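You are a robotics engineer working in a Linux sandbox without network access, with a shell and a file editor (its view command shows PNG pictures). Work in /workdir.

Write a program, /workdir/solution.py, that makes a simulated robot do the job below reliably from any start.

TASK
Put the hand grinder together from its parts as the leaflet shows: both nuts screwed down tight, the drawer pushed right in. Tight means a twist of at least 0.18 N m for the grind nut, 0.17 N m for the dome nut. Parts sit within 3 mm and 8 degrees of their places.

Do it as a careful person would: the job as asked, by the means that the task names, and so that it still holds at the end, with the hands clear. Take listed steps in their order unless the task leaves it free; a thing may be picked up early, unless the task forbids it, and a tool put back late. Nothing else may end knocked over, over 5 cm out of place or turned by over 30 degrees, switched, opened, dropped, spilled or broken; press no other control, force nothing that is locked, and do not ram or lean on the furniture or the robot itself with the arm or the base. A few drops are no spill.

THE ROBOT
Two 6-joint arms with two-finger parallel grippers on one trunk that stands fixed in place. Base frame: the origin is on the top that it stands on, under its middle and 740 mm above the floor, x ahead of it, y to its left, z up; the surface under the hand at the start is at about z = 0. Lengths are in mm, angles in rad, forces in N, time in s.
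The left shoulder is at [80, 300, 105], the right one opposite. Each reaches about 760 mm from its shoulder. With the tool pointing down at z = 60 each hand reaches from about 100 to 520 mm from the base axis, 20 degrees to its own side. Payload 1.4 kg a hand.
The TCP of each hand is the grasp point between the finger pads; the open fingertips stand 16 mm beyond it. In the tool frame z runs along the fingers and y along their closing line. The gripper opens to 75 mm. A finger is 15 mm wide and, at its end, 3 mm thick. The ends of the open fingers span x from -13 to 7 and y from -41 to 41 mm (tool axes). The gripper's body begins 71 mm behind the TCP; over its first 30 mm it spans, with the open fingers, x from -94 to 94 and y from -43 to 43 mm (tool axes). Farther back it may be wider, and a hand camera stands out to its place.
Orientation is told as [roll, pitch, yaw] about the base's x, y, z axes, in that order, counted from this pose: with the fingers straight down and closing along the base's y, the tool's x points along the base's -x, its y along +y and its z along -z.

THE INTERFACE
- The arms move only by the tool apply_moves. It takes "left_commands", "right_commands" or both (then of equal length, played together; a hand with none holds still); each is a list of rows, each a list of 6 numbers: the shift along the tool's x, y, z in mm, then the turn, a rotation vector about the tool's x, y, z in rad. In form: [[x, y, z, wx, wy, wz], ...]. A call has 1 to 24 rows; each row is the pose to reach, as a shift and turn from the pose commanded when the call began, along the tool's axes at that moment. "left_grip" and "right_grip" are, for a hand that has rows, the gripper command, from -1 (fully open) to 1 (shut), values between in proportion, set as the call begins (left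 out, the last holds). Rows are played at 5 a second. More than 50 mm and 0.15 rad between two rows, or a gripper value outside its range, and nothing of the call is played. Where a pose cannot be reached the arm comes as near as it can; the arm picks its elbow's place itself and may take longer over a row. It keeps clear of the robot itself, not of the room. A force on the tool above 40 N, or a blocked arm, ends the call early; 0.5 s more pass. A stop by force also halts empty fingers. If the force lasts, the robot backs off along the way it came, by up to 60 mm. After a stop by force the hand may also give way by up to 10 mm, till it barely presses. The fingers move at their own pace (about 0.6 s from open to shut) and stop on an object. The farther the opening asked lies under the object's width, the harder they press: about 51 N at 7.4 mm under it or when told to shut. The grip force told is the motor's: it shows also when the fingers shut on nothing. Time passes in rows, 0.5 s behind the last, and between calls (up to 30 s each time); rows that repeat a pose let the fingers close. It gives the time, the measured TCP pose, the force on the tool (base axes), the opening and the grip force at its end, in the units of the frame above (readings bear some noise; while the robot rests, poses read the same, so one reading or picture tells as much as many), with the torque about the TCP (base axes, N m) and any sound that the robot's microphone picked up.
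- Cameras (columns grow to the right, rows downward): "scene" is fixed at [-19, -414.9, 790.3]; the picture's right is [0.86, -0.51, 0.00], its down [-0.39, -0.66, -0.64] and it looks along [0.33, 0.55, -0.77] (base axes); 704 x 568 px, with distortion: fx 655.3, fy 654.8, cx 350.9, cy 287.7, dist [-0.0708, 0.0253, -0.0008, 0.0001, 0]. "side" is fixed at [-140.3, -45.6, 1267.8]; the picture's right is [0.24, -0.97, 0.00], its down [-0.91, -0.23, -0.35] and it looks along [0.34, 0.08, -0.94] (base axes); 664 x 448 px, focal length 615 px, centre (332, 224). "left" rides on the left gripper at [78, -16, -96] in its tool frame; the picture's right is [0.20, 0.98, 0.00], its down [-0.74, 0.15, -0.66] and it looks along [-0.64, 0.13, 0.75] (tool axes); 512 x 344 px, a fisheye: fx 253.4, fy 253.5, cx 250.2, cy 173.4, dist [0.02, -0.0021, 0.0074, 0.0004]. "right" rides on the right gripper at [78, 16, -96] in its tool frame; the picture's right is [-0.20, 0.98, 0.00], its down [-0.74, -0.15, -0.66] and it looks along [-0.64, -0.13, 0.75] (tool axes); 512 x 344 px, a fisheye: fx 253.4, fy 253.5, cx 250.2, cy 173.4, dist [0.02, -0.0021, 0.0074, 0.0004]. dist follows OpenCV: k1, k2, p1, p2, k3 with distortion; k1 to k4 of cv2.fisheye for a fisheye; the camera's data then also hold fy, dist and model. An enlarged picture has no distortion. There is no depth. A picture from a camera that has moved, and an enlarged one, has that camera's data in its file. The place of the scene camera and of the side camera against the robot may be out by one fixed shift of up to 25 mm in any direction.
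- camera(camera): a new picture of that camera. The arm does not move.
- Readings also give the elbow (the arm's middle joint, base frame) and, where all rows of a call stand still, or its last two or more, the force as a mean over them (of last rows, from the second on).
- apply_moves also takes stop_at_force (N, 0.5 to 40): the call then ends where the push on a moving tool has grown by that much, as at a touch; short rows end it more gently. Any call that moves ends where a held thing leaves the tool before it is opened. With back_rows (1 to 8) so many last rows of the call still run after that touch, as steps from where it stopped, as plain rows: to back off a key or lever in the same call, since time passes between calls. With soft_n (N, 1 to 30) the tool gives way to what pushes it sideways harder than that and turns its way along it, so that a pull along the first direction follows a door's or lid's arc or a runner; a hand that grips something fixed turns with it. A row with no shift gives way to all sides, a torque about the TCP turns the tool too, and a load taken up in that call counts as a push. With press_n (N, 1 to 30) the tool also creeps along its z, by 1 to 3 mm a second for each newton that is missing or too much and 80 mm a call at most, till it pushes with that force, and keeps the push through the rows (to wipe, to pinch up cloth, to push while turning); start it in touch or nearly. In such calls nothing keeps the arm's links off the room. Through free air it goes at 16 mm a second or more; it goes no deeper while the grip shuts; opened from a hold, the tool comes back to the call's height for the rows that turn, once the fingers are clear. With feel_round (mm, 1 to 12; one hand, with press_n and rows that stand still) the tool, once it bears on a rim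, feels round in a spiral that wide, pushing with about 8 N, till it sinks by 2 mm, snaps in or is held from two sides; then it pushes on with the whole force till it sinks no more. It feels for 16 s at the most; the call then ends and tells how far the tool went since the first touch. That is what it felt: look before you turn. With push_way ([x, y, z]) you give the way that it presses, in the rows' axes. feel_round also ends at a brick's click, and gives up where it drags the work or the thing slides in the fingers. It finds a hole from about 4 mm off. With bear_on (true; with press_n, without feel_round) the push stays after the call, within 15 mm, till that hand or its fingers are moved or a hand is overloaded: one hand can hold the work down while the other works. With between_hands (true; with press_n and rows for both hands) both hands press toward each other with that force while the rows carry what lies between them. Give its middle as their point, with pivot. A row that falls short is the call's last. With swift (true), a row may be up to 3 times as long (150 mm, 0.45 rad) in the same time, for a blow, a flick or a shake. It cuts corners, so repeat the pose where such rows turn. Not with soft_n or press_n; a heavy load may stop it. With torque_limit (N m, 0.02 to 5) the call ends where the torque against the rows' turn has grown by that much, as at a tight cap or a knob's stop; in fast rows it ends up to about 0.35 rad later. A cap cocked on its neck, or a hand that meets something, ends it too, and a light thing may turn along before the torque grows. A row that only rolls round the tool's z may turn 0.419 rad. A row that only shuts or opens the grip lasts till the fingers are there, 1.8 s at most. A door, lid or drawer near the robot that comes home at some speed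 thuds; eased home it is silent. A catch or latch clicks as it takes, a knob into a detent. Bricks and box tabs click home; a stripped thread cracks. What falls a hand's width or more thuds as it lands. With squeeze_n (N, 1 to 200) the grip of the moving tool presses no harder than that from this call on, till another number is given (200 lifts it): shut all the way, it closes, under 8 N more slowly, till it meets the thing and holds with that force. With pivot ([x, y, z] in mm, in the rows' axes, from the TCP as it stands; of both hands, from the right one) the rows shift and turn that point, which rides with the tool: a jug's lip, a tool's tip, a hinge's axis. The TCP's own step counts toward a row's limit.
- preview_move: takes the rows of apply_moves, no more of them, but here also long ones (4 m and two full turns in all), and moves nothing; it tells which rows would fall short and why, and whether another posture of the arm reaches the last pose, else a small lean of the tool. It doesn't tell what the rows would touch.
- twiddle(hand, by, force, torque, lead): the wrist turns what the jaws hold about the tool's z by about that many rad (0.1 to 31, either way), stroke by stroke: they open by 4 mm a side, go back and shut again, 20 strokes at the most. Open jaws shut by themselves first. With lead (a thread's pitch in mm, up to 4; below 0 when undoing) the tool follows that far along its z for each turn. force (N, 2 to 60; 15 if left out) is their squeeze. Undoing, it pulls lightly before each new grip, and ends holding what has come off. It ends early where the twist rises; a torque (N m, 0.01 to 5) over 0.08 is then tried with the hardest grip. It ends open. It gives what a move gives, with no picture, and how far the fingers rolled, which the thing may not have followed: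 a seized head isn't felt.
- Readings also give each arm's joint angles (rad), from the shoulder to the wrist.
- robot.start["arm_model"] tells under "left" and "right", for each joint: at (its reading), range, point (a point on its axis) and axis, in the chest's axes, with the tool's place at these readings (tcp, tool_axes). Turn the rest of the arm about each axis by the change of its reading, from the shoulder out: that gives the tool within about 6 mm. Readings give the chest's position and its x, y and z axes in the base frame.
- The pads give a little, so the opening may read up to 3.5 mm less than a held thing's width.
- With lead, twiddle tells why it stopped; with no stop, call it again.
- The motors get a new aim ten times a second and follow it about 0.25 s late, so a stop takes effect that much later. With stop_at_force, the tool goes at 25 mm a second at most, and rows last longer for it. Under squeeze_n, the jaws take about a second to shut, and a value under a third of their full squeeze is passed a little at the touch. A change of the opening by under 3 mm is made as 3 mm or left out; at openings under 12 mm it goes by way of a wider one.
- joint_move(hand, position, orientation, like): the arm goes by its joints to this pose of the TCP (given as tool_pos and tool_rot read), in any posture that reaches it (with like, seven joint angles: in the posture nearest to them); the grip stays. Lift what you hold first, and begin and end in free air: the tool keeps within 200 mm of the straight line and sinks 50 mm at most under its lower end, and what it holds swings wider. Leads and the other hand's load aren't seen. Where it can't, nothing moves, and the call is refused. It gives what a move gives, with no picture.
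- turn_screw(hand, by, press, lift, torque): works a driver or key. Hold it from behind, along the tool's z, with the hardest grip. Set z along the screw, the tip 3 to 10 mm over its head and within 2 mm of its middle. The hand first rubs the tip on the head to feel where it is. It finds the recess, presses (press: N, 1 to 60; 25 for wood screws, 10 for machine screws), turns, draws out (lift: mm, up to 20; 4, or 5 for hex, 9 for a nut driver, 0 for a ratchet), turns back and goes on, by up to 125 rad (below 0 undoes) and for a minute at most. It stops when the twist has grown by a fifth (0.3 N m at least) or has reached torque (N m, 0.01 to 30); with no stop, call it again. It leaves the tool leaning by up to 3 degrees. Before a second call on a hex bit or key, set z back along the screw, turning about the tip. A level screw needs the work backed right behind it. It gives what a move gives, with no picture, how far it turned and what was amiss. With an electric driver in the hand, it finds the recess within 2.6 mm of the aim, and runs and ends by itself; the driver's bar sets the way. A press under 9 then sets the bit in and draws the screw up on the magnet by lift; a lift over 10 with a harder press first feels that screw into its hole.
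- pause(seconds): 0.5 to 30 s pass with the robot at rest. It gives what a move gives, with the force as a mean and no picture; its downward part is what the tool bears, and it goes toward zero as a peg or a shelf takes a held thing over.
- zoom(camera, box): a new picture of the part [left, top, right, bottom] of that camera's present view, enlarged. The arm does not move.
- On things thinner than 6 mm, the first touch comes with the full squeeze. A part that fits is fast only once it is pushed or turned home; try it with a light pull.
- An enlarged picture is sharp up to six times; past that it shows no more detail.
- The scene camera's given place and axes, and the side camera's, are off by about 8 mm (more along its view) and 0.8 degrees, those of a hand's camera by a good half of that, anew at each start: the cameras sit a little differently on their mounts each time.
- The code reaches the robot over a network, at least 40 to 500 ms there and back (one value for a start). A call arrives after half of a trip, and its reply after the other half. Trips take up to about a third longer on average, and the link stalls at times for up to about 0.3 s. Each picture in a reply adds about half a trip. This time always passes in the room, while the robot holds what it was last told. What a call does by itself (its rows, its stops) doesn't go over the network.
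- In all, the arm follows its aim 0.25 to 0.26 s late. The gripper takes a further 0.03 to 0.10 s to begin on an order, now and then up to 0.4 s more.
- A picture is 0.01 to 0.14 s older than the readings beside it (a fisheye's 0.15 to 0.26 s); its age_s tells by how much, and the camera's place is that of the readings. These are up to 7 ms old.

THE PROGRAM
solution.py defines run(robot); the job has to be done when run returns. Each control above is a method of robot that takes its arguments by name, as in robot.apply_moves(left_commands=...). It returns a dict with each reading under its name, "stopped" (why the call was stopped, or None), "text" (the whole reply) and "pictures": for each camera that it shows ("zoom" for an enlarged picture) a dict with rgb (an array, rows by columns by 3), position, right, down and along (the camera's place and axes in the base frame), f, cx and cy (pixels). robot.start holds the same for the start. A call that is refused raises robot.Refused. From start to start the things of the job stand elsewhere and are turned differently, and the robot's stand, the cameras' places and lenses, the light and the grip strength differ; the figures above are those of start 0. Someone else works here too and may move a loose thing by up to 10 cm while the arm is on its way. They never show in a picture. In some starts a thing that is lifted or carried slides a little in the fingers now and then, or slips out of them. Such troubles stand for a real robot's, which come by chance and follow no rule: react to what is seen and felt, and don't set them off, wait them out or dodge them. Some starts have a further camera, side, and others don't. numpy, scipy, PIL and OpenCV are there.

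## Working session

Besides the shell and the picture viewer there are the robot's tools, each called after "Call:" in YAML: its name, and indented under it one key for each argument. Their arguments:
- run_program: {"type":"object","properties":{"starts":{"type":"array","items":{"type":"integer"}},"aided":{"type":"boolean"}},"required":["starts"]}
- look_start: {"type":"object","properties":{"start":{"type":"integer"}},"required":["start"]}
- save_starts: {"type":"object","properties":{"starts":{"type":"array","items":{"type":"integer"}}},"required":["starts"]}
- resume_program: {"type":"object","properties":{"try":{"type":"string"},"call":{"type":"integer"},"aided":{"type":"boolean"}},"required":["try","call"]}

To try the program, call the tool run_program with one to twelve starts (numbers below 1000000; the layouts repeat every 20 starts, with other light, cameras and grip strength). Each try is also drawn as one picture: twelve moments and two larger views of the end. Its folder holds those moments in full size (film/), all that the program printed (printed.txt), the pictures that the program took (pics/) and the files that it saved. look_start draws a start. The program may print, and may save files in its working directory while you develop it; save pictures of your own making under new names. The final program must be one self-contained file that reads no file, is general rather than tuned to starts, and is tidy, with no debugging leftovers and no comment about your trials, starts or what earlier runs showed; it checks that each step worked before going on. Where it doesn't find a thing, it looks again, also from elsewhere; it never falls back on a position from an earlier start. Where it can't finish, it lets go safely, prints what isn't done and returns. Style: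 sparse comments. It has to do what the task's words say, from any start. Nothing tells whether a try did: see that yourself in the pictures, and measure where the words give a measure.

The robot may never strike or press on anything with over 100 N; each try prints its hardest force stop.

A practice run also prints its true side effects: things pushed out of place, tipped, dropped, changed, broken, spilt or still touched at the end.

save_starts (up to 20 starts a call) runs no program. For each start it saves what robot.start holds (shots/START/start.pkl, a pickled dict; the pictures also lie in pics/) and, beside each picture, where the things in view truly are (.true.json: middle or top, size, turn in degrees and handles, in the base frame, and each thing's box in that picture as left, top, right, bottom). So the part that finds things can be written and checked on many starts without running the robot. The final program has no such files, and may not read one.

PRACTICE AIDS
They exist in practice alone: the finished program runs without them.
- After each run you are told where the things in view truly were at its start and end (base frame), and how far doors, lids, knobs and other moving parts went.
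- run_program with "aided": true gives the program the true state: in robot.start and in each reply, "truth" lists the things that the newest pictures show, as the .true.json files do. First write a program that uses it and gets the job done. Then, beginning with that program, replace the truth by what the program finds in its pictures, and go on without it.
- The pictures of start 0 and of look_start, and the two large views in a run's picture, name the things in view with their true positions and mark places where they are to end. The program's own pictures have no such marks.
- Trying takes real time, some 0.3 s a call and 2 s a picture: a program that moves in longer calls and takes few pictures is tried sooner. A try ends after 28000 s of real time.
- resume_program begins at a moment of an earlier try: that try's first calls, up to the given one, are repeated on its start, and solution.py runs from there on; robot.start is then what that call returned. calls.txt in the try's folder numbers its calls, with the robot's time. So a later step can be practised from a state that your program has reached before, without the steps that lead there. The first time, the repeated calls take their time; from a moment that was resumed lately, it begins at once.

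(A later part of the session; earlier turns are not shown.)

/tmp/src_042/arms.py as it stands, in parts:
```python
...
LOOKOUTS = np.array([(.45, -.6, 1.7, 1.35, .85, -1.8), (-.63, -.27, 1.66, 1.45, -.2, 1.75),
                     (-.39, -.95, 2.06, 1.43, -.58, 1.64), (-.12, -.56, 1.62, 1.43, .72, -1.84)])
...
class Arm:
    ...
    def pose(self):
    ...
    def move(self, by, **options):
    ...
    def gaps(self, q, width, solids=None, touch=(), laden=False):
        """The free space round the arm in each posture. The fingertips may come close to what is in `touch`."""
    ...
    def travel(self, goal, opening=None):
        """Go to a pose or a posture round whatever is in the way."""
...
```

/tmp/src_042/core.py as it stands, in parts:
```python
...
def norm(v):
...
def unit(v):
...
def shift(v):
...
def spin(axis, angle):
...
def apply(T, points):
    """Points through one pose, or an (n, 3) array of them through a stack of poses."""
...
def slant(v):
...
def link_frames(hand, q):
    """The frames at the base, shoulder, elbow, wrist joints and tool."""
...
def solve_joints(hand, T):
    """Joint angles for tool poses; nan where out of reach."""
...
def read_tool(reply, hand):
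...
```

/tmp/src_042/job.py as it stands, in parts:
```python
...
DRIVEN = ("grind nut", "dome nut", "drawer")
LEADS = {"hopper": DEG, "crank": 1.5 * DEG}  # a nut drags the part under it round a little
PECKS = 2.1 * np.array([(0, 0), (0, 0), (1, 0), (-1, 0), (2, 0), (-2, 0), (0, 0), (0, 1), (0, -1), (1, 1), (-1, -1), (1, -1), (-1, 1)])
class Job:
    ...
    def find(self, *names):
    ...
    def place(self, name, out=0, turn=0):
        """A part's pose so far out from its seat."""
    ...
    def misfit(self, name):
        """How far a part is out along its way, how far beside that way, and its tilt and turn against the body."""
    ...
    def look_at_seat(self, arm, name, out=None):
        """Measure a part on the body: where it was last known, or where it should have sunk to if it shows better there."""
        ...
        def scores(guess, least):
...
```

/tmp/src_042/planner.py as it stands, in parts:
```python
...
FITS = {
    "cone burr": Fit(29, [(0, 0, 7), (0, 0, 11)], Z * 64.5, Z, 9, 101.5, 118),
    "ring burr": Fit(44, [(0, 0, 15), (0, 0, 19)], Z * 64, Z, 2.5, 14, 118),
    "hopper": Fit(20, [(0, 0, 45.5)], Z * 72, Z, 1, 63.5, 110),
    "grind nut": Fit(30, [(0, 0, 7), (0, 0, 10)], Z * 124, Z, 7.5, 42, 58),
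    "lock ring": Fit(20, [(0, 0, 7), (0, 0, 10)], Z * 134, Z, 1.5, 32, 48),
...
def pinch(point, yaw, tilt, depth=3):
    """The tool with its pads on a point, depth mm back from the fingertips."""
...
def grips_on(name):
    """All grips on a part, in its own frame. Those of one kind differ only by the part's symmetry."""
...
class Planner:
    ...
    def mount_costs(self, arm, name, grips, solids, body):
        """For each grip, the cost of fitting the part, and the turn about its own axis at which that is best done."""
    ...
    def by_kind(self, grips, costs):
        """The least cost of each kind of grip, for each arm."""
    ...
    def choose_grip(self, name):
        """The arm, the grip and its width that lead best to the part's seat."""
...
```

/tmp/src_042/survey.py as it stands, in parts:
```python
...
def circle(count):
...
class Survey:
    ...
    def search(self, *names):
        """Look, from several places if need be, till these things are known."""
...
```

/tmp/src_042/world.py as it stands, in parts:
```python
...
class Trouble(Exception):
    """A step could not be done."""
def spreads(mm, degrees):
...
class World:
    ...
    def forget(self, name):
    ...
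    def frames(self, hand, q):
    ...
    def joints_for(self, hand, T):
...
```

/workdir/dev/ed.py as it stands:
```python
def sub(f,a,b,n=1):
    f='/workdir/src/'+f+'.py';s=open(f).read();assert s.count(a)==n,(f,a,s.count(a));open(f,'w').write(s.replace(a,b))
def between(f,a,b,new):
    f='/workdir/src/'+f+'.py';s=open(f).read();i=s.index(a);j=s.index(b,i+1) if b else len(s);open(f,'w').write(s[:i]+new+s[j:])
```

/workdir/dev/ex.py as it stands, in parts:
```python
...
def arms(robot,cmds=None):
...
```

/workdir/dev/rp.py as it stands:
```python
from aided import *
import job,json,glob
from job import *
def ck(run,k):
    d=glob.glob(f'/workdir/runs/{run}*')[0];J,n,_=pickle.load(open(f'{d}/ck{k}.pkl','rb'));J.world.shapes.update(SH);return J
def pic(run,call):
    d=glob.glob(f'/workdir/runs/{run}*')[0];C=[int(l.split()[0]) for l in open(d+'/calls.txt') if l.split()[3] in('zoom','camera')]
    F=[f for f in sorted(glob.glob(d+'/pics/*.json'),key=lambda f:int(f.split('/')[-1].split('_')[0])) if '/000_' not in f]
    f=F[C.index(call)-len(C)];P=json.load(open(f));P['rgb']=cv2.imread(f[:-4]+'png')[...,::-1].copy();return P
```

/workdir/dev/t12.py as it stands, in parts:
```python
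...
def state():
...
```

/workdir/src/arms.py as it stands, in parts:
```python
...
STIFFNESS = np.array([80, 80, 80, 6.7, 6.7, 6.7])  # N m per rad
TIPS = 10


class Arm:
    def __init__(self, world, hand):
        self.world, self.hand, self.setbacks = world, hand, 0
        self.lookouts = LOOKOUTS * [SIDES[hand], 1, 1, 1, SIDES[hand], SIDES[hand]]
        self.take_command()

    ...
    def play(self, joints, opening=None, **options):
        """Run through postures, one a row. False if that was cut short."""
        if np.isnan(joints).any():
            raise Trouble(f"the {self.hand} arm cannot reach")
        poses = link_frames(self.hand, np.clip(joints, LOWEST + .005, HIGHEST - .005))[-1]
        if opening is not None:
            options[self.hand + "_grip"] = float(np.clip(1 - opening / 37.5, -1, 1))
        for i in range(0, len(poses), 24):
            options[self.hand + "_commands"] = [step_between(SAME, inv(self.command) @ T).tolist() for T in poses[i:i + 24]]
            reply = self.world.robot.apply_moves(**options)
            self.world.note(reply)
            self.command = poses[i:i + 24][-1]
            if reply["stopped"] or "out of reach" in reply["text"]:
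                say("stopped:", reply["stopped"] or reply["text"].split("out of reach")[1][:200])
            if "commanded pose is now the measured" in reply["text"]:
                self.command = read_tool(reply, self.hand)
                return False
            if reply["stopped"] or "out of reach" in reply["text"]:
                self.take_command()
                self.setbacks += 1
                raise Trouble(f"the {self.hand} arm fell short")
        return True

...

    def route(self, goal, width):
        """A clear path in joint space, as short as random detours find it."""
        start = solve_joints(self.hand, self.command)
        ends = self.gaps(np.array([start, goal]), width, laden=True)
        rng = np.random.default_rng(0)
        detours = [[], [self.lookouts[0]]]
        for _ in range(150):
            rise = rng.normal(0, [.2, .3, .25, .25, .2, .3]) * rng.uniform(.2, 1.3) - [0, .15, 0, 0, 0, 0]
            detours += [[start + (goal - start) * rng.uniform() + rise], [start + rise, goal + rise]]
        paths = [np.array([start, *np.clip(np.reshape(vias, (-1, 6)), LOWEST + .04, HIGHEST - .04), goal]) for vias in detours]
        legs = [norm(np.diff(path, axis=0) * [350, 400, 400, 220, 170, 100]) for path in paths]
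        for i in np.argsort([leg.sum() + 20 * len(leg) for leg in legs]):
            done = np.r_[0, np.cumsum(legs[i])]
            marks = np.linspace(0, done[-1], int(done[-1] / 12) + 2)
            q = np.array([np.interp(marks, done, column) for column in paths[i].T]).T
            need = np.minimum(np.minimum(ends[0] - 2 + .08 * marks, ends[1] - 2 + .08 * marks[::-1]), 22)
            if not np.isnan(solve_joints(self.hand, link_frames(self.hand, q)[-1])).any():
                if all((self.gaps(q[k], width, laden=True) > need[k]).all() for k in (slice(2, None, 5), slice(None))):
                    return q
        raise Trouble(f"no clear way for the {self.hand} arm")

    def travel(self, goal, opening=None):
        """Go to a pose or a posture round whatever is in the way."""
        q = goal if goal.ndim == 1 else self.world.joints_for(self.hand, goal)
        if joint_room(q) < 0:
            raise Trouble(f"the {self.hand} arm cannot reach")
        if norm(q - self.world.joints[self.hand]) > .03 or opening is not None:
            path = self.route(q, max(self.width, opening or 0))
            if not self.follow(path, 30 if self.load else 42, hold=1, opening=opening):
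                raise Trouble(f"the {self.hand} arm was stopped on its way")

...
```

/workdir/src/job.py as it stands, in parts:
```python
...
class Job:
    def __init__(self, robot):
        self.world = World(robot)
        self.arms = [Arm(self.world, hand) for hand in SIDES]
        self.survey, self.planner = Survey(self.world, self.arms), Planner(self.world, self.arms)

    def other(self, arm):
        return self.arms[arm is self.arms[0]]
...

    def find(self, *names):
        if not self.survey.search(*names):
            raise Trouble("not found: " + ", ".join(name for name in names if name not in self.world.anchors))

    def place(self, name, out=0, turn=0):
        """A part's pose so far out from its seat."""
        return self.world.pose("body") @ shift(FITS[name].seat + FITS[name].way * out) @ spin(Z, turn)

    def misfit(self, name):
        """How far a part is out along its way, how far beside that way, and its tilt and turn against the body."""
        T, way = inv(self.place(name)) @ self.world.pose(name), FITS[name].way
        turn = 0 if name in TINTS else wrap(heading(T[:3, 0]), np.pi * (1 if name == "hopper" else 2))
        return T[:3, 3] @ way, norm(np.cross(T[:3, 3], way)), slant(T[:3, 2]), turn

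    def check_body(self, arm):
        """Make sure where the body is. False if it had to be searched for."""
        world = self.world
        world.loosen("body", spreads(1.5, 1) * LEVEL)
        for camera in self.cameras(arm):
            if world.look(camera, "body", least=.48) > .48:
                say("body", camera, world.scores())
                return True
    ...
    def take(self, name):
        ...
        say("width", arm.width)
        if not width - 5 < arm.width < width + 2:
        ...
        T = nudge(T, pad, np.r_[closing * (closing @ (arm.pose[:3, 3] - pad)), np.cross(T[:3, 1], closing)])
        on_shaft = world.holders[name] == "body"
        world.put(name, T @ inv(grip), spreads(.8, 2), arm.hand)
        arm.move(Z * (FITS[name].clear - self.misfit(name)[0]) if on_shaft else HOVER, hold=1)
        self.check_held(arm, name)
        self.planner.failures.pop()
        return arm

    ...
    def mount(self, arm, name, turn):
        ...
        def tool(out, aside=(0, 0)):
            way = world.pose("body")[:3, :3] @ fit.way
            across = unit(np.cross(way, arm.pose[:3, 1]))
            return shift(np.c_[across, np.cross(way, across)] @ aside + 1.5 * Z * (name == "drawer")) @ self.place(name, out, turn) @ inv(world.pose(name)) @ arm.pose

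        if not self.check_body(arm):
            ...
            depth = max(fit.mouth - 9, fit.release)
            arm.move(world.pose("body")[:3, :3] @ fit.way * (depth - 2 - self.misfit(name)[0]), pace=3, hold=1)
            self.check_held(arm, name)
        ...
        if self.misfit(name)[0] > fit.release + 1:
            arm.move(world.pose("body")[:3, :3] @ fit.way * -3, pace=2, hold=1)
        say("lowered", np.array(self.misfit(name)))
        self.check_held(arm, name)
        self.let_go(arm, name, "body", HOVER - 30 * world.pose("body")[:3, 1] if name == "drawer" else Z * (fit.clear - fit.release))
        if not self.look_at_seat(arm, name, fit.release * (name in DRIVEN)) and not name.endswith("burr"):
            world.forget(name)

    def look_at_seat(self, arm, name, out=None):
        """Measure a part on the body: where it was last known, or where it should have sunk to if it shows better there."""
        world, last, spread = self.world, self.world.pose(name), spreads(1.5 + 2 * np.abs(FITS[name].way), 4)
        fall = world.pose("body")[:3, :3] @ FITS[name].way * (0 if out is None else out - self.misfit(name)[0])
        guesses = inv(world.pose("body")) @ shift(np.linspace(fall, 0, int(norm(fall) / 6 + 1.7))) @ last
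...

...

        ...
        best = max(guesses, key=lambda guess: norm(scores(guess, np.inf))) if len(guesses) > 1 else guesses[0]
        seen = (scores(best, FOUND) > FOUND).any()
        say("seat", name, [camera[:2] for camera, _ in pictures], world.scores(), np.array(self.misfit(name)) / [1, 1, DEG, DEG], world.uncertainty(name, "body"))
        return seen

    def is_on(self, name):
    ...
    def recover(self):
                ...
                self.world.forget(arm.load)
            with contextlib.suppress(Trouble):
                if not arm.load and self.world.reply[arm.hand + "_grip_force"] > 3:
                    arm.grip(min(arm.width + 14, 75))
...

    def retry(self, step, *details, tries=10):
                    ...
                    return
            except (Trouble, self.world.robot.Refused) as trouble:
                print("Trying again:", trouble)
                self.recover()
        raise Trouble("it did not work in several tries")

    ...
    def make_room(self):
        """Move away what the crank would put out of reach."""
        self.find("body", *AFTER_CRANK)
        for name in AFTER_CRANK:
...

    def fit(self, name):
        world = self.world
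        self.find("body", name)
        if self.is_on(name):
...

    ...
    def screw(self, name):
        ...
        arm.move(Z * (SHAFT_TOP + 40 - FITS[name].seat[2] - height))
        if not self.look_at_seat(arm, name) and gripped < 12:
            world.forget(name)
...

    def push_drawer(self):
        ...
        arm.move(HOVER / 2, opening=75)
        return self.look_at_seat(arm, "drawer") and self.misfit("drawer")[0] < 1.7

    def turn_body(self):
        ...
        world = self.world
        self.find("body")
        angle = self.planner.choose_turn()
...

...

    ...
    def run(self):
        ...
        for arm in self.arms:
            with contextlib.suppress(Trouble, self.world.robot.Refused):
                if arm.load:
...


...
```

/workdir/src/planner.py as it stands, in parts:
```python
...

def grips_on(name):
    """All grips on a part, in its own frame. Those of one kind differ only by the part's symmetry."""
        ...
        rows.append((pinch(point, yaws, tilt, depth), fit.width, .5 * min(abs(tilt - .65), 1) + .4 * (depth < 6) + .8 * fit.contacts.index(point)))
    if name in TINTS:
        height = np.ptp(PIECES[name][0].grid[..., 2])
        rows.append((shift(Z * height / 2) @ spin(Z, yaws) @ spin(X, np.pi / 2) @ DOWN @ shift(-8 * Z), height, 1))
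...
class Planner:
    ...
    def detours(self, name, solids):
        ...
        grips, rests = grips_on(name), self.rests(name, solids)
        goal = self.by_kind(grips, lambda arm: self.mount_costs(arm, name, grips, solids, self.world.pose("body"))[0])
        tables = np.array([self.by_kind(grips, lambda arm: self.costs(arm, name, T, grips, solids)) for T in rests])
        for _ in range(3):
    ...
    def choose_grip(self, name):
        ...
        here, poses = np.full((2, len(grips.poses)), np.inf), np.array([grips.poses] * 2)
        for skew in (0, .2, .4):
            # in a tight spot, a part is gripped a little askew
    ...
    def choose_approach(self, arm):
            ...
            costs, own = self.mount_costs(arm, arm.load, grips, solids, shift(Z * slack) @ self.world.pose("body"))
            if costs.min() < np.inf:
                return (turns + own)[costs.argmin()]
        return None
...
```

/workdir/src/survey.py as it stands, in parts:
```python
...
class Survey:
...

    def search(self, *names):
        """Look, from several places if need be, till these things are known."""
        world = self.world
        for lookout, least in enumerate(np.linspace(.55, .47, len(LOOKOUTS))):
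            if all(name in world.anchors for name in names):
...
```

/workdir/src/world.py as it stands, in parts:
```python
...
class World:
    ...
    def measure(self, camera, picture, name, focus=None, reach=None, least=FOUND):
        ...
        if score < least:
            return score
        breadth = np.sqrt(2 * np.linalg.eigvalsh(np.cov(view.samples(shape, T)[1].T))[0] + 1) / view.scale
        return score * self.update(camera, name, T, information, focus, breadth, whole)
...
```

```bash
cd /workdir/dev && cat > /tmp/e1.py <<'E'
from ed import *
between('arms','    def route(self, goal, width):','    def travel(','''    def way_out(self, q, width, steps):
        """Postures that lead from a tight spot to where there is more room."""
        path = [q]
        for _ in range(steps):
            moves = np.vstack([0 * q, 14 * unit(self.rng.normal(size=(100, 6))) / SWEEP])
            options = np.clip(path[-1] + moves, LOWEST + .04, HIGHEST - .04)
            path.append(options[np.minimum(self.gaps(options, width, laden=True), 45).argmax()])
        return np.array(path)

    def detour(self, start, goal, width):
        """A clear path in joint space, as short as random tries find it; None if they find none."""
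        ends = self.gaps(np.array([start, goal]), width, laden=True)
        detours = [[], [self.lookouts[0]]]
        for _ in range(150):
            rise = self.rng.normal(0, [.2, .3, .25, .25, .2, .3]) * self.rng.uniform(.2, 1.3) - [0, .15, 0, 0, 0, 0]
            detours += [[start + (goal - start) * self.rng.uniform() + rise], [start + rise, goal + rise]]
        paths = [np.array([start, *np.clip(np.reshape(vias, (-1, 6)), LOWEST + .04, HIGHEST - .04), goal]) for vias in detours]
        legs = [norm(np.diff(path, axis=0) * SWEEP) for path in paths]
        for i in np.argsort([leg.sum() + 20 * len(leg) for leg in legs]):
            done = np.r_[0, np.cumsum(legs[i])]
            marks = np.linspace(0, done[-1], int(done[-1] / 12) + 2)
            q = np.array([np.interp(marks, done, column) for column in paths[i].T]).T
            need = np.minimum(np.minimum(ends[0] - 2 + .08 * marks, ends[1] - 2 + .08 * marks[::-1]), 22)
            if not np.isnan(solve_joints(self.hand, link_frames(self.hand, q)[-1])).any():
                if all((self.gaps(q[k], width, laden=True) > need[k]).all() for k in (slice(2, None, 5), slice(None))):
                    return q
        return None

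    def route(self, goal, width):
        for steps in (0, 5, 14):
            out, back = (self.way_out(q, width, steps) for q in (solve_joints(self.hand, self.command), goal))
            between = self.detour(out[-1], back[-1], width)
            if between is not None:
                return np.vstack([out, between, back[::-1]])
        raise Trouble(f"no clear way for the {self.hand} arm")

''')
sub('arms','TIPS = 10\n','SWEEP = np.array([350, 400, 400, 220, 170, 100])  # mm that the hand moves per rad\nTIPS = 10\n')
sub('arms','''        self.world, self.hand, self.setbacks = world, hand, 0
''','''        self.world, self.hand, self.setbacks, self.rng = world, hand, 0, np.random.default_rng(0)
''')
E
PYTHONPATH=. python3 /tmp/e1.py; cat > t13.py <<'E'
from t12 import *
J,arm,goal,width=state();arm.rng=np.random.default_rng(0)
for k in range(6):
    t=time.time()
    try:
        q=arm.route(goal,width);print(norm(np.diff(q,axis=0)*SWEEP).sum().round(),arm.gaps(q[::3],width,laden=True).round(),round(time.time()-t,1))
        if k<2: F=J.world.frames(arm.hand,q[::5])[-1];print(F[:,:3,3].T.round(),(slant(-F[:,:3,2])/DEG).round())
    except Trouble as e: print(e)
E
python3 t13.py
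```

```text
grip drawer left 2.15 1.16 2.15 phi 40.0 tilt 39.99 58.2
1114.0 [ 2. 18. 27. 36. 45. 46. 39. 35. 36. 31. 26. 25. 28. 36. 40. 33. 28. 25. 24. 24. 23. 27. 31. 25. 27. 41. 43. 38. 31. 21. 13.] 10.7
[[ 352.  357.  401.  412.  396.  379.  362.  344.  326.  308.  291.  273.  256.  238.  208.  180.  179.  193.  206.]
 [-133. -172. -194. -205. -190. -173. -154. -135. -114.  -93.  -71.  -50.  -28.   -7.   16.   53.   66.   61.   58.]
 [  89.   81.  132.  172.  191.  207.  221.  232.  240.  245.  247.  247.  243.  230.  165.  112.   94.   86.   62.]] [40. 39. 49. 53. 54. 54. 54. 54. 55. 55. 55. 55. 56. 55. 44. 34. 35. 38. 40.]
1280.0 [ 2. 18. 30. 40. 45. 45. 32. 28. 27. 31. 47. 52. 61. 74. 70. 64. 57. 53. 48. 45. 43. 37. 32. 36. 51. 63. 67. 48. 47. 57. 54. 48. 49. 45. 44. 34. 25. 13.] 12.1
[[ 352.  375.  395.  395.  414.  426.  429.  401.  374.  348.  323.  298.  276.  255.  235.  218.  202.  194.  187.  177.  172.  187.  202.]
 [-133. -175. -205. -214. -174. -128.  -77.  -60.  -40.  -19.    4.   28.   53.   79.  105.  132.  158.  150.  119.   91.   80.   78.   67.]
 [  89.   85.  137.  149.  212.  271.  324.  317.  309.  298.  286.  272.  256.  239.  220.  200.  179.  161.  142.  121.  111.   93.   67.]] [40. 43. 49. 51. 55. 60. 64. 62. 59. 57. 55. 53. 51. 49. 48. 46. 45. 42. 37. 33. 31. 37. 40.]
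1142.0 [ 2. 16. 29. 39. 45. 45. 33. 25. 22. 24. 27. 34. 39. 33. 26. 29. 33. 42. 45. 41. 42. 45. 47. 47. 45. 40. 33. 41. 42. 46. 42. 35. 22. 13.] 11.0
1067.0 [ 2. 16. 26. 39. 46. 46. 38. 31. 28. 28. 29. 31. 39. 43. 42. 46. 50. 56. 62. 57. 55. 50. 31. 28. 23. 29. 40. 45. 45. 35. 28. 13.] 10.1
1109.0 [ 2. 18. 29. 40. 41. 43. 39. 34. 34. 28. 23. 22. 27. 26. 24. 24. 28. 34. 41. 48. 52. 49. 47. 43. 37. 24. 40. 45. 44. 33. 23. 13.] 10.4
1248.0 [ 2. 15. 23. 31. 38. 43. 34. 33. 31. 34. 41. 56. 71. 80. 80. 66. 58. 56. 61. 59. 56. 52. 49. 46. 43. 40. 38. 37. 38. 40. 44. 45. 42. 34. 23. 12.] 12.1
```

```bash
cd /workdir/dev && python3 t11.py; dev=1; ./lg 042_start89 6 | head -30; grep -h "^grip " ../runs/042*/log.txt | awk '{print $(NF-6)}' | sort -n | tail -15 | tr '\n' ' '
```

```text
0.2 18 5.742827415466309
    1.69 9 left (7, 3, -50) z [-0.11 -0.32 -0.94] y [ 0.23  0.91 -0.34] true skew -0.14 [-1.23 -0.21  2.48  0.56  0.21 -1.04]
    1.75 4 left (7, 3, -50) z [-0.02 -0.34 -0.94] y [ 0.21  0.92 -0.33] true skew -0.13 [-1.29 -0.28  2.52  0.54  0.1  -1.12]
    1.82 9 left (7, 3, -40) z [ 0.06 -0.36 -0.93] y [ 0.23  0.91 -0.34] true skew -0.14 [-1.36 -0.33  2.55  0.51  0.01 -1.17]
    1.92 4 left (7, 3, -60) z [-0.19 -0.29 -0.94] y [ 0.21  0.92 -0.33] true skew -0.13 [-1.18 -0.15  2.44  0.6   0.29 -0.99]
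    1.94 3 left (7, 3, -50) z [-0.15 -0.28 -0.95] y [ 0.18  0.94 -0.3 ] true skew -0.09 [-1.2  -0.16  2.44  0.61  0.24 -1.05]
0.4 43 5.725286960601807
    1.55 4 left (7, 3, -60) z [-0.12 -0.28 -0.95] y [ 0.37  0.88 -0.3 ] true skew -0.24 [-1.25 -0.16  2.42  0.6   0.2  -0.9 ]
    1.6 3 left (7, 3, -40) z [-0.07 -0.29 -0.95] y [ 0.34  0.89 -0.3 ] true skew -0.21 [-1.27 -0.2   2.44  0.59  0.16 -0.96]
    1.67 9 left (7, 3, -50) z [-0.17 -0.29 -0.94] y [ 0.4   0.85 -0.34] true skew -0.29 [-1.21 -0.14  2.42  0.6   0.26 -0.83]
    1.68 1 left (7, 3, 60) z [-0.37 -0.49 -0.79] y [ 0.44 -0.84  0.31] true skew -0.34 [-1.34 -0.43  2.65  0.43  0.5   1.27]
    1.71 3 left (7, 3, -50) z [-0.24 -0.23 -0.94] y [ 0.34  0.89 -0.3 ] true skew -0.21 [-1.18 -0.05  2.35  0.68  0.31 -0.84]
0.6 39 5.46742057800293
    1.32 2 right (7, 6, 60) z [-0.66  0.11 -0.75] y [-0.34 -0.93  0.16] true skew 0.12 [ 1.3   0.44  1.76  0.98 -0.75 -1.43]
    1.53 3 left (7, 3, -40) z [-0.14 -0.28 -0.95] y [ 0.49  0.81 -0.31] true skew -0.35 [-1.25 -0.14  2.4   0.61  0.22 -0.76]
    1.63 2 left (7, 3, 40) z [-0.37 -0.49 -0.79] y [ 0.4  -0.85  0.34] true skew -0.3 [-1.34 -0.44  2.66  0.43  0.5   1.32]
    1.69 1 left (10, 6, 60) z [-0.35 -0.56 -0.75] y [ 0.66 -0.72  0.22] true skew -0.53 [-1.33 -0.46  2.69  0.33  0.5   0.98]
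    1.69 4 left (7, 3, -70) z [-0.17 -0.19 -0.97] y [ 0.5   0.83 -0.25] true skew -0.32 [-1.25 -0.04  2.31  0.7   0.22 -0.74]
#### step 6 fit ('lock ring',) call 262 cpu 130
grip lock ring right 4.74 2.51 4.74 phi 60.0 tilt 12.28 20.0
inspect lock ring 0.72 0.78 True 6.97
low look <l78 l85> [1.63 -1.17 -1.61 0.04 0.14 -0.01]
at grip [-0.94 -0.58 1.39 -0. 0.01 -0.]
width 0.0
Trying again: the lock ring was not gripped
grip lock ring left 5.0 2.71 5.0 phi 60.0 tilt 26.79 20.0
inspect lock ring 0.85 0.78 False 1.18
found lock ring left 0.85 [65.31 43.18 4.24] 11.47
grip lock ring right 9.98 3.75 inf phi 20.0 tilt 9.74 20.0
inspect lock ring 0.8 0.68 True 4.15
stopped: , approached as far as the arm can: row 2 (row 2: the arm would meet the robot's body; short by 6.0 mm and 0.017 rad)
right joints allow a turn about the tool's z of: [0.175, 0.0]
chest position: [-0.
Trying again: the right arm fell short
grip lock ring right 8.03 5.29 8.03 phi 30.0 tilt 21.5 20.0
inspect lock ring 0.63 0.63 True 1.38
stopped: , approached as far as the arm can: row 2 (row 2: the arm would meet the robot's body; short by 6.0 mm and 0.0 rad)
right joints allow a turn about the tool's z of: [0.175, 0.0]
chest position: [-0.0,
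Trying again: the right arm fell short
grip lock ring right 8.19 5.46 8.19 phi 30.0 tilt 29.53 20.0
inspect lock ring 0.81 0.62 False 1.38
found lock ring right 0.81 [62.73 42.95 5.01] 0.01
grip lock ring right 8.22 5.81 8.22 phi 40.0 tilt 40.01 20.0
inspect lock ring 0.83 0.84 True 0.16
stopped: , approached as far as the arm can: row 2 (row 2: the arm would meet the robot's body; short by 12.0 mm and 0.0 rad)
right joints allow a turn about the tool's z of: [0.349, -2.443]
chest position: [-
1.4 1.5 1.55 1.68 1.73 2.29 2.51 2.71 3.74 3.75 5.29 5.46 5.81 7.41 8.69 
```

```bash
cd /workdir/dev && cat t5.py; ls ../data/*.pkl data/*.pkl 2>/dev/null | wc -l; (time python3 t5.py > /tmp/t5_old.txt) 2>&1 | grep real; wc /tmp/t5_old.txt
```

```text
from s2 import *
from planner import *
import planner
planner.say=lambda *a:None
def setup(s):
    w=pickle.load(open(f'../data/w{s}.pkl','rb'));Arm.take_command=lambda self:None;A=[Arm(w,h) for h in SIDES]
    for n in PARTS:
        if n in w.anchors: w.put(n,w.laid(n,w.pose(n)),spreads(1,1))
    return w,A,Planner(w,A)
def f(s):
    w,A,P=setup(s);t0=time.time();a=P.choose_turn();out=[f'{s} turn {a/DEG:.0f} ({time.time()-t0:.0f}s)'];w.put('body',w.pose('body')@spin(Z,a),spreads(1,1))
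    for n,fit in FITS.items():
        o=n[:4]+':'
        try:
          for k in range(4):
            if n not in w.anchors: o+='missing';break
            arm,G,wd=P.choose_grip(n);T=w.pose(n);q0=w.joints[arm.hand];w.joints[arm.hand]=w.joints_for(arm.hand,T@G);w.widths[arm.hand]=wd-1;w.put(n,T,spreads(1,1),arm.hand)
            turn=P.choose_approach(arm);rest=P.choose_rest(arm) if turn is None else None;o+=f'{arm.hand[0]}{slant(-G[:3,2])/DEG:.0f}/{slant(-(T@G)[:3,2])/DEG:.0f}'+('F' if wd!=fit.width else '')
            w.joints[arm.hand]=q0
            if rest is None: break
            w.put(n,rest,spreads(1,1));o+=f'>({rest[0,3]:.0f},{rest[1,3]:.0f})'
        except Trouble as e: o+='FAIL '+str(e)
        w.put(n,w.pose('body')@shift(fit.seat),spreads(1,1),'body')
        if 'nut' in n:
            sol=P.surroundings(n);arm,tilt,yaws=P.widest_arc(apply(w.pose(n),Z*(7 if n[0]=='g' else 8.5)),(.55,.7,.85),(fit.width,fit.width+14),sol)
            o+=f' arc {arm and arm.hand[0]} {tilt} {np.ptp(yaws) if len(yaws) else 0:.1f}'
        out.append(o)
    print(*out,f'{time.time()-t0:.0f}s',flush=True)
if __name__=='__main__': par(f,[int(a) for a in sys.argv[1:]])
35
real	0m0.343s
0 0 0 /tmp/t5_old.txt
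```

```bash
cd /workdir/dev && ls ../data/w*.pkl | tr '\n' ' '; (time python3 t5.py $(seq 0 19) | sort -n > /tmp/t5_old.txt) 2>&1 | grep real; cat /tmp/t5_old.txt
```

```text
../data/w20.pkl ../data/w21.pkl ../data/w22.pkl ../data/w23.pkl ../data/w24.pkl ../data/w25.pkl ../data/w26.pkl ../data/w27.pkl ../data/w28.pkl ../data/w29.pkl ../data/w30.pkl ../data/w31.pkl ../data/w32.pkl ../data/w33.pkl ../data/w34.pkl ../data/w35.pkl ../data/w39.pkl real	0m0.307s
```

```bash
cd /workdir/dev && (time python3 t5.py $(seq 20 35) 39 | sort -n > /tmp/t5_old.txt) 2>&1 | tail -5; cat /tmp/t5_old.txt
```

```text
real	3m59.111s
user	7m42.553s
sys	0m4.250s
20 turn 90 (3s) cone:l40/40 ring:l50/37 hopp:l40/40 grin:r30/30 arc r 0.85 2.4 lock:r30/30 cran:l20/20>(286,157)l40/40 dome:l40/40 arc l 0.85 2.2 draw:r10/10>(235,-79)l40/40 24s
21 turn 0 (0s) cone:l120/32>(290,-155)r60/30 ring:l40/40 hopp:l40/40 grin:l30/30 arc l 0.7 2.4 lock:l30/30 cran:l0/0>(243,24)l40/40 dome:l30/30 arc l 0.85 2.2 draw:r10/10>(310,-26)r50/50 60s
22 turn 0 (0s) cone:l40/40 ring:l50/38 hopp:l40/40 grin:l40/12 arc r 0.7 2.6 lock:l30/30 cran:l20/20>(332,156)l40/40 dome:r30/30 arc l 0.85 2.3 draw:r40/40>(265,165)l40/40 17s
23 turn 0 (0s) cone:r52/42 ring:l40/40 hopp:l40/40 grin:l30/30 arc l 0.7 2.6 lock:l30/30 cran:r20/20>(286,-112)r40/40 dome:missing arc l 0.85 2.4 draw:l40/40 16s
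24 turn 0 (0s) cone:l40/40 ring:l40/40 hopp:l40/40 grin:r30/30 arc l 0.7 2.6 lock:l40/40 cran:l90/16 dome:r30/30 arc l 0.85 2.4 draw:l40/40 10s
25 turn 0 (0s) cone:l40/40 ring:r40/40 hopp:l40/40 grin:l30/30 arc r 0.85 2.4 lock:l30/30 cran:r10/10>(274,-83)r40/40 dome:l40/40 arc l 0.85 2.2 draw:r40/40 14s
26 turn -120 (3s) cone:l40/40 ring:r40/40 hopp:l40/40 grin:l30/30 arc l 0.7 2.4 lock:l30/30 cran:l0/0>(228,156)r40/40 dome:l30/30 arc l 0.85 2.2 draw:l40/40>(250,105)r40/40 22s
27 turn 0 (0s) cone:r40/40 ring:l40/40 hopp:l40/40 grin:r40/40 arc l 0.85 2.4 lock:l40/40 cran:r30/30>(301,142)l40/40 dome:l40/28 arc l 0.85 2.2 draw:r11/11>(250,-79)l40/40 21s
28 turn 0 (0s) cone:l40/40 ring:l40/40 hopp:l40/40 grin:l30/30 arc l 0.7 2.4 lock:l30/30 cran:r80/8>(316,-62)r40/36>(202,120)l40/40 dome:l40/13 arc l 0.85 2.2 draw:r40/40 23s
29 turn 0 (0s) cone:l40/15 ring:l40/40 hopp:l40/40 grin:r30/19 arc l 0.7 2.6 lock:r60/17 cran:l20/20>(175,72)r30/30 dome:r40/40 arc l 0.85 2.4 draw:r40/40 35s
30 turn 90 (3s) cone:l140/40>(274,145)r70/25>(245,-110)r60/30 ring:l40/35 hopp:l40/40 grin:l30/30 arc l 0.7 2.6 lock:l30/30 cran:l30/30 dome:l30/30 arc l 0.85 2.3 draw:r40/40>(235,90)l40/40 101s
31 turn 0 (0s) cone:l40/40 ring:l40/40 hopp:l40/40 grin:l30/30 arc l 0.85 2.4 lock:l30/30 cran:l40/40 dome:r130/20>(280,-115)r80/10 arc l 0.85 2.2 draw:r50/50 67s
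32 turn 0 (0s) cone:r40/40 ring:l40/40 hopp:l40/40 grin:l30/30 arc l 0.7 2.4 lock:l30/30 cran:r30/30>(229,-127)r40/40 dome:l40/40 arc r 0.85 2.2 draw:l40/40 14s
33 turn 0 (0s) cone:l40/40 ring:l40/40 hopp:l40/40 grin:r40/40 arc l 0.7 2.6 lock:r40/40 cran:l10/4>(228,-24)r40/40 dome:l30/30 arc l 0.85 2.4 draw:l40/40>(269,-75)r40/40 18s
34 turn 0 (0s) cone:l40/40 ring:r40/29 hopp:l40/40 grin:l40/21 arc l 0.85 2.5 lock:l30/30 cran:r40/40 dome:l40/40 arc l 0.85 2.3 draw:r40/40 8s
35 turn 0 (0s) cone:l40/40 ring:r50/38 hopp:missing grin:missing arc l 0.7 2.6 lock:l30/30 cran:r40/40 dome:l30/30 arc l 0.85 2.4 draw:missing 6s
39 turn 0 (0s) cone:r30/9 ring:l40/40 hopp:l40/40 grin:l30/30 arc l 0.7 2.6 lock:l30/30 cran:l40/40 dome:r30/30 arc l 0.7 2.4 draw:l50/50 10s
```

```bash
cd /workdir/dev && cat > /tmp/e2.py <<'E'
from ed import *
between('planner','def grips_on(name):','    if name in TINTS:\n        height','''def grips_on(name, skew=0, turn=0):
    """All grips on a part, in its own frame. Those of one kind differ only by the part's symmetry."""
    fit, rows = FITS[name], []
    yaws = {"crank": circle(4), "drawer": circle(2) + np.pi / 2}.get(name, circle(24)) + turn
    tilts = np.arange(-40, 61, 10) if name in ("hopper", "drawer") else np.arange(-180, 180, 10)
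    for (second, point), depth, tilt in itertools.product(enumerate(fit.contacts), (3, 6), tilts * DEG):
        shallow = (depth < 6) * (1.7 if second and name in TINTS else .4)
        cost = .5 * min(abs(tilt - .65), 1) + .8 * second + shallow + 2 * abs(skew)
        rows.append((shift(point) @ spin(Z, yaws) @ spin(X, skew) @ pinch(0 * Z, 0, tilt, depth), fit.width, cost))
''')
between('planner','        for skew in (0, .2, .4):','        goal = self.by_kind(grips, lambda arm: self.mount_costs(arm, name, grips, solids, self.world.pose("body"))[0])\n        total = here','''        for skew, turn in itertools.product((0, .15, -.15, .3, -.3), (0, .17, -.17)):
            # in a tight spot, a part is gripped a little askew
            if here.min() > 1.5:
                skewed = grips_on(name, skew, turn)
                costs = np.array([self.costs(arm, name, T, skewed, solids) for arm in self.arms])
                here, poses = np.minimum(here, costs), np.where((costs < here)[..., None, None], skewed.poses, poses)
''')
sub('planner','''            if costs.min() < np.inf:
                return (turns + own)''','''            if costs.min() < 4.5:
                return (turns + own)''')
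sub('job','LEADS = {"hopper": DEG, "crank": 1.5 * DEG}  # a nut drags the part under it round a little','LEADS = {"hopper": 2 * DEG}  # the nut drags it round a little')
sub('arms','''                self.command = read_tool(reply, self.hand)
                return False
''','''                self.command = read_tool(reply, self.hand)
                if "left the tool" in reply["text"] and self.load:
                    self.world.forget(self.load)
                    raise Trouble(f"a part slipped out of the {self.hand} hand")
                return False
''')
E
PYTHONPATH=. python3 /tmp/e2.py; cat > t14.py <<'E'
from rp import *
J=ck('042_start89',6);w=J.world;n='lock ring';t=time.time();a,G,wd=J.planner.choose_grip(n);print(apply(G,(2,0,13)),G[:3,1],w.joints_for(a.hand,w.pose(n)@G),time.time()-t)
E
python3 t14.py;  (time python3 t5.py $(seq 20 35) 39 | sort -n > /tmp/t5_new.txt) 2>&1 | tail -5; diff <(sed 's/ [0-9]*s$//;s/([0-9]*s)//' /tmp/t5_old.txt) <(sed 's/ [0-9]*s$//;s/([0-9]*s)//' /tmp/t5_new.txt)
```

```text
grip lock ring left 3.58 2.03 3.58 phi 60.0 tilt 22.67 20.0
[0. 0. 7.] [-0.17 -0.97 -0.15] [-1.18 -0.09  2.39  0.65  0.3  -0.93] 9.504829406738281

real	4m19.955s
user	8m20.222s
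sys	0m4.339s
4c4
< 23 turn 0  cone:r52/42 ring:l40/40 hopp:l40/40 grin:l30/30 arc l 0.7 2.6 lock:l30/30 cran:r20/20>(286,-112)r40/40 dome:missing arc l 0.85 2.4 draw:l40/40
---
> 23 turn 0  cone:r60/44 ring:l40/40 hopp:l40/40 grin:l30/30 arc l 0.7 2.6 lock:l30/30 cran:r20/20>(286,-112)r40/40 dome:missing arc l 0.85 2.4 draw:l40/40
8c8
< 27 turn 0  cone:r40/40 ring:l40/40 hopp:l40/40 grin:r40/40 arc l 0.85 2.4 lock:l40/40 cran:r30/30>(301,142)l40/40 dome:l40/28 arc l 0.85 2.2 draw:r11/11>(250,-79)l40/40
---
> 27 turn 0  cone:r40/40 ring:l40/40 hopp:l40/40 grin:r40/40 arc l 0.85 2.4 lock:l40/40 cran:r30/30>(301,142)l40/40 dome:l40/28 arc l 0.85 2.2 draw:r9/8>(250,-79)l40/40
10c10
< 29 turn 0  cone:l40/15 ring:l40/40 hopp:l40/40 grin:r30/19 arc l 0.7 2.6 lock:r60/17 cran:l20/20>(175,72)r30/30 dome:r40/40 arc l 0.85 2.4 draw:r40/40
---
> 29 turn 0  cone:l40/15 ring:l40/40 hopp:l40/40 grin:r30/19 arc l 0.7 2.6 lock:l80/40 cran:l20/20>(175,72)r30/30 dome:r40/40 arc l 0.85 2.4 draw:r40/40
```

```bash
cd /workdir/dev && cat > /tmp/e3.py <<'E'
from ed import *
between('job','    def find(self, *names):','    def place(','''    def find(self, *names):
        """Search for what is not known. A part that has fallen may also have landed on its way in."""
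        world, lost = self.world, [name for name in names if name not in self.world.anchors]
        if not self.survey.search("body"):
            raise Trouble("the body was not found")
        self.survey.search(*lost, places=1)
        for name in lost:
            if name not in world.anchors:
                world.put(name, self.place(name, FITS[name].mouth), spreads(1, 1), "body")
                if self.look_at_seat(self.arms[0], name, 0) < SURE:
                    world.forget(name)
            if not self.survey.search(name):
                raise Trouble(f"the {name} was not found")
            out, aside, *_ = self.misfit(name)
            if out < FITS[name].mouth and aside < 16:
                world.put(name, world.pose(name), spreads(1.5, 3), "body")

    def way(self, name):
        return self.world.pose("body")[:3, :3] @ FITS[name].way

''')
sub('job','self.find("body", *AFTER_CRANK)','self.find(*AFTER_CRANK)')
sub('job','self.find("body", name)','self.find(name)')
sub('job','self.find("body")','self.find()')
sub('job','''        on_shaft = world.holders[name] == "body"
        world.put(name, T @ inv(grip), spreads(.8, 2), arm.hand)
        arm.move(Z * (FITS[name].clear - self.misfit(name)[0]) if on_shaft else HOVER, hold=1)
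''','''        away = self.way(name) * (FITS[name].clear - self.misfit(name)[0]) + 2 * Z if world.holders[name] else HOVER
        world.put(name, T @ inv(grip), spreads(.8, 2), arm.hand)
        arm.move(away, hold=1)
''')
sub('job','''            way = world.pose("body")[:3, :3] @ fit.way
            across = unit(np.cross(way, arm.pose[:3, 1]))
            return shift(np.c_[across, np.cross(way, across)] @ aside + 1.5 * Z * (name == "drawer")) @ self.place(name, out, turn) @ inv(world.pose(name)) @ arm.pose
''','''            across = unit(np.cross(self.way(name), arm.pose[:3, 1]))
            offset = np.c_[across, np.cross(self.way(name), across)] @ aside + 1.5 * Z * (name == "drawer")
            return shift(offset) @ self.place(name, out, turn) @ inv(world.pose(name)) @ arm.pose
''')
sub('job','arm.move(world.pose("body")[:3, :3] @ fit.way * (depth','arm.move(self.way(name) * (depth')
sub('job','arm.move(world.pose("body")[:3, :3] @ fit.way * -3,','arm.move(-3 * self.way(name),')
sub('job','HOVER - 30 * world.pose("body")[:3, 1] if name','HOVER + 30 * self.way(name) if name')
sub('job','fall = world.pose("body")[:3, :3] @ FITS[name].way * (0','fall = self.way(name) * (0')
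sub('job','if not self.look_at_seat(arm, name, fit.release * (name in DRIVEN)) and not','if self.look_at_seat(arm, name, fit.release * (name in DRIVEN)) < FOUND and not')
sub('job','seen = (scores(best, FOUND) > FOUND).any()','score = scores(best, FOUND).max(initial=0)')
sub('job','        return seen\n','        return score\n')
sub('job','if not self.look_at_seat(arm, name) and gripped < 12','if self.look_at_seat(arm, name) < FOUND and gripped < 12')
sub('job','return self.look_at_seat(arm, "drawer") and','return self.look_at_seat(arm, "drawer") > FOUND and')
sub('job','"""Measure a part on the body: where it was last known, or where it should have sunk to if it shows better there."""','"""Measure a part on the body, between where it was last known and where it should have sunk to. Gives the best score."""')
sub('survey','def search(self, *names):','def search(self, *names, places=len(LOOKOUTS)):')
sub('survey','enumerate(np.linspace(.55, .47, len(LOOKOUTS))):','enumerate(np.linspace(.55, .47, len(LOOKOUTS))[:places]):')
sub('job','''        self.survey, self.planner = Survey(self.world, self.arms), Planner(self.world, self.arms)
''','''        self.survey, self.planner = Survey(self.world, self.arms), Planner(self.world, self.arms)
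        self.snags = Trouble, robot.Refused, ValueError, LookupError, ArithmeticError
''')
sub('job','except (Trouble, self.world.robot.Refused) as trouble:','except self.snags as trouble:',2)
sub('job','contextlib.suppress(Trouble, self.world.robot.Refused)','contextlib.suppress(*self.snags)')
sub('job','''            with contextlib.suppress(Trouble):
                if not arm.load and''','''            with contextlib.suppress(*self.snags):
                if not arm.load and''')
sub('job','''                print("Trying again:", trouble)
''','''                print("Trying again:", trouble)
                isinstance(trouble, Trouble) or __import__("traceback").print_exc(file=__import__("sys").stdout)  # dev
''')
E
PYTHONPATH=. python3 /tmp/e3.py; cat aided.py | head -40; cat ../src/vision.py
```

```text
import sys;sys.path.insert(0,'/workdir/src')
from arms import *
import pickle,time
from mont import mont
np.set_printoptions(precision=2,suppress=True,linewidth=180)
TN={'body':'hand grinder body','cone burr':'cone burr','ring burr':'ring burr','hopper':'copper hopper','lock ring':'lock ring','crank':'hand grinder crank','drawer':'hand grinder drawer','grind nut':'grind nut','dome nut':'dome nut','board':'grinder parts board','leaflet':'grinder leaflet'}
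SH={k:Shape(v) for k,v in PIECES.items()}
def true_pose(n,o):
    R=spin(Z,np.radians(o['yaw']));m=SH[n].middle.copy()
    if n=='body': m=np.array([0,3.3,83])
    if n=='leaflet': m=np.array([0,96,133])
    return shift(np.array(o['centre'])-apply(R,m))@R
def truth_of(i):
    import json,glob
    th={}
    for f in glob.glob(f'/workdir/shots/{i%20}/pics/*.true.json'):
        for o in json.load(open(f))['things']: th[o['name']]=o
    return {n:th[t] for n,t in TN.items() if t in th}
def draw(view,items,size=None):
    k=(size or view.size)/view.size;im=cv2.resize(view.rgb,None,fx=k,fy=k,interpolation=cv2.INTER_CUBIC)
    for shape,T in items:
        for u,v in view.samples(shape,T)[1]: cv2.circle(im,(int(((u+.5)*k-.5)*16),int(((v+.5)*k-.5)*16)),9,(0,255,255),-1,cv2.LINE_AA,4)
    return im
def label(im,t): return cv2.putText(im.copy(),t,(2,im.shape[0]-4),0,.4,(255,255,0),1,cv2.LINE_AA)
from shapes import *

# ---------------------------------------------------------------- matching shapes to pictures

FAINT = .03


def camera_pose(picture):
    u, _, vt = np.linalg.svd(np.array([picture["right"], picture["down"], picture["along"]], float).T)
    T = shift(picture["position"])
    T[:3, :3] = u @ vt
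    return T


def to_pixels(picture, c):
    """Points in a camera's axes to pixels of its picture."""
    k = picture.get("dist")
    if picture.get("model") == "fisheye":
        t = np.arctan2(norm(c[..., :2]), c[..., 2])
        xy = unit(c[..., :2]) * (t * (1 + k[0] * t**2 + k[1] * t**4 + k[2] * t**6 + k[3] * t**8))[..., None]
    else:
        xy = c[..., :2] / np.maximum(c[..., 2:], 1e-3)
        if k is not None:
            x, y = np.clip(xy[..., 0], -1.2, 1.2), np.clip(xy[..., 1], -1.2, 1.2)
            r2 = x * x + y * y
            g = 1 + k[0] * r2 + k[1] * r2**2 + k[4] * r2**3
            xy = np.stack([x * g + 2 * k[2] * x * y + k[3] * (r2 + 2 * x * x), y * g + k[2] * (r2 + 2 * y * y) + 2 * k[3] * x * y], -1)
    return xy * [picture["f"], picture.get("fy", picture["f"])] + [picture["cx"], picture["cy"]]


def resample(picture, rays):
    """The picture's colours along a grid of rays, and where it has them."""
    uv = (to_pixels(picture, rays) - .5).astype(np.float32)
    rgb = picture["rgb"]
    valid = (uv > 2).all(-1) & (uv < np.array(rgb.shape[1::-1]) - 3).all(-1) & (rays[..., 2] > 0)
    coarse = np.median(norm(np.diff(uv, axis=1))[valid[:, 1:]]) if valid[:, 1:].any() else 1
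    if coarse > 1.2:
        rgb = cv2.GaussianBlur(rgb, (0, 0), .45 * coarse)
    return cv2.remap(rgb, uv[..., 0], uv[..., 1], cv2.INTER_CUBIC, borderMode=cv2.BORDER_REPLICATE), valid


def tones(rgb):
    """Log colours with their hue brought out."""
    tone = np.log(rgb.astype(np.float32) + 20)
    return tone + 1.5 * (tone - tone.mean(2, keepdims=True))


class View:
    """A pinhole cut-out of a picture that shows `reach` mm round a target."""

    def __init__(self, picture, camera, target, reach, size, screen=None):
        self.eye, self.size, self.screen = camera[:3, 3], size, screen
        z = unit(target - self.eye)
        x = unit(np.cross(z, camera[:3, 1]))
        self.pose = shift(self.eye)
        self.pose[:3, :3] = np.c_[x, np.cross(z, x), z]
        self.back, self.mid = inv(self.pose), (size - 1) / 2
        self.f = size / 2 * max(norm(target - self.eye) / reach, .8)
        self.scale = self.f / norm(target - self.eye)
        g = (np.arange(size) - self.mid) / self.f
        rays = np.dstack([*np.meshgrid(g, g), np.ones((size, size))]) @ self.pose[:3, :3].T @ camera[:3, :3]
        self.rgb, self.valid = resample(picture, rays)
        self.tone = tones(self.rgb)
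        self.slopes, self.edge_maps = {}, []

    def project(self, points):
        c = apply(self.back, points)
        return c[..., :2] / np.maximum(c[..., 2:], 1) * self.f + self.mid

    def gradient(self, blur):
        if blur not in self.slopes:
            smooth = cv2.GaussianBlur(self.tone, (0, 0), blur)
            self.slopes[blur] = [cv2.Sobel(smooth, -1, *d, scale=blur / 8) for d in ((1, 0), (0, 1))]
        return self.slopes[blur]

    def shows(self, uv):
        i = np.round(uv).astype(int)
        inside = ((i >= 0) & (i < self.size)).all(-1)
        i = np.clip(i, 0, self.size - 1)
        return inside & self.valid[i[..., 1], i[..., 0]]

    def samples(self, shape, T, most=600):
        """Points on the shape's visible edges, with their pixels, normals and weights."""
        eye = apply(inv(T), self.eye)
        front = ((eye - shape.start)[:, None] * shape.faces).sum(2) > 0
        rim = front[:, 0] != front[:, 1]
        i = np.flatnonzero(rim | (shape.sharp & front[:, 0]))
        a, b = (self.project(apply(T, p)) for p in (shape.start[i], shape.start[i] + shape.span[i]))
        length = norm(b - a) * (self.shows(a) | self.shows(b))
        total = np.r_[0, np.cumsum(length)]
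        spacing = max(3, total[-1] / most)
        along = np.arange(spacing / 2, total[-1], spacing)
        k = np.searchsorted(total, along) - 1
        points = shape.start[i[k]] + shape.span[i[k]] * ((along - total[k]) / length[k])[:, None]
        normal = unit((b - a)[k])[:, ::-1] * [1, -1]
        placed = apply(T, points)
        uv = self.project(placed)
        keep = np.flatnonzero(self.shows(uv) & ~screened(shape.pieces, points, eye))
        if self.screen:
            aside = normal[keep] @ self.pose[:3, :2].T * norm(placed[keep] - self.eye)[:, None] * 2.5 / self.f
            keep = keep[~self.screen(np.vstack([placed[keep] + aside, placed[keep] - aside]), self.eye).reshape(2, -1).any(0)]
        return points[keep], uv[keep], normal[keep], np.where(rim[i[k[keep]]], 1, .5) * spacing / 3

    def edge_peaks(self, uv, normal, span, blur):
        """Offsets and strengths of the picture's edges along each normal."""
        d = np.arange(-span, span + 1)
        tangent = normal[:, ::-1] * [1, -1]
        at = uv[:, None] + normal[:, None] * d[:, None]
        rows = [(at + tangent[:, None] * k).astype(np.float32) for k in (-2, 0, 2)]
        gx, gy = (np.mean([cv2.remap(g, m[..., 0], m[..., 1], cv2.INTER_LINEAR) for m in rows], 0) for g in self.gradient(blur))
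        across, along = (norm(gx * v[:, 0, None, None] + gy * v[:, 1, None, None]) for v in (normal, tangent))
        a, b, c = across[:, :-2], across[:, 1:-1], across[:, 2:]
        peak = (b > a) & (b >= c) & self.shows(at[:, 1:-1])
        offset = d[1:-1] + np.where(peak, (a - c) / (2 * (a - 2 * b + c) - 1e-9), 0)
        e = np.maximum(b - 1.5 * along[:, 1:-1], 0) ** 2
        return offset, peak * e / (e + FAINT**2)

    def match(self, shape, T, span):
        """Shift a shape across the view, by span mm at most, to where most of its edges are."""
        if not self.edge_maps:
            gx, gy = self.gradient(1.3)
            for a in np.arange(8) * np.pi / 8:
                c, s = np.float32(np.cos(a)), np.float32(np.sin(a))
                e = np.maximum(norm(gx * c + gy * s) - 1.2 * norm(gy * c - gx * s), 0) ** 2
                e = (e / (e + FAINT**2) * self.valid).astype(np.float32)
                self.edge_maps.append(np.pad(e - .6 * cv2.blur(e, (15, 15)), self.size))
        span = min(int(span * self.scale) + 1, self.size // 2)
        _, uv, normal, weight = self.samples(shape, T, 250)
        bins = np.round(heading(normal) * 8 / np.pi).astype(int) % 8
        score = np.zeros((2 * span + 1,) * 2, np.float32)
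        for b, (u, v), w in zip(bins, np.round(uv).astype(int) + self.size - span, weight):
            cv2.scaleAdd(self.edge_maps[b][v:v + 2 * span + 1, u:u + 2 * span + 1], float(w), score, score)
        _, best, _, at = cv2.minMaxLoc(score)
        turn = np.cross(Z, np.r_[(np.array(at) - span) / self.f, 0]) * (best > 0)
        return best / (weight.sum() + 10), nudge(T, self.eye, np.r_[0, 0, 0, self.pose[:3, :3] @ turn])

    def fit(self, shape, T, prior, doubt, spreads=(4, 2, 1.2)):
        """Slide a shape from T onto the edges, held to the prior pose with covariance doubt.

        Gives the share of its edges that were found, the pose, and the information on that pose."""
        stiffness = np.linalg.inv(doubt)
        for spread in spreads:
            points, uv, normal, weight = self.samples(shape, T)
            if weight.sum() < 8:
                return 0., T, np.zeros((6, 6))
            offset, strength = self.edge_peaks(uv, normal, int(2.5 * spread) + 2, 1.6 if spread > 3 else 1.1)
            for sigma in np.geomspace(spread, max(spread / 2, .7), 6):
                centre, p = apply(T, shape.middle), apply(T, points)
                c = apply(self.back, p)
                gap = offset - ((self.project(p) - uv) * normal).sum(1)[:, None]
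                share = strength * np.exp(-gap**2 / (2 * sigma**2))
                move = np.c_[normal, -(normal * c[:, :2]).sum(1) / c[:, 2]] * (self.f / c[:, 2:]) @ self.pose[:3, :3].T
                J = np.c_[move, np.cross(p - centre, move)]
                w = .3 * weight / (share.sum(1) + .15) / sigma**2
                information = J.T @ (J * (w * share.sum(1))[:, None])
                pull = J.T @ (w * (share * gap).sum(1)) - stiffness @ step_between(prior, T, shape.middle)
                T = nudge(T, centre, 1.2 * np.linalg.solve(information + stiffness, pull))
        return weight @ (strength * np.exp(-gap**2 / 2)).max(1) / (weight.sum() + 5), T, information
```

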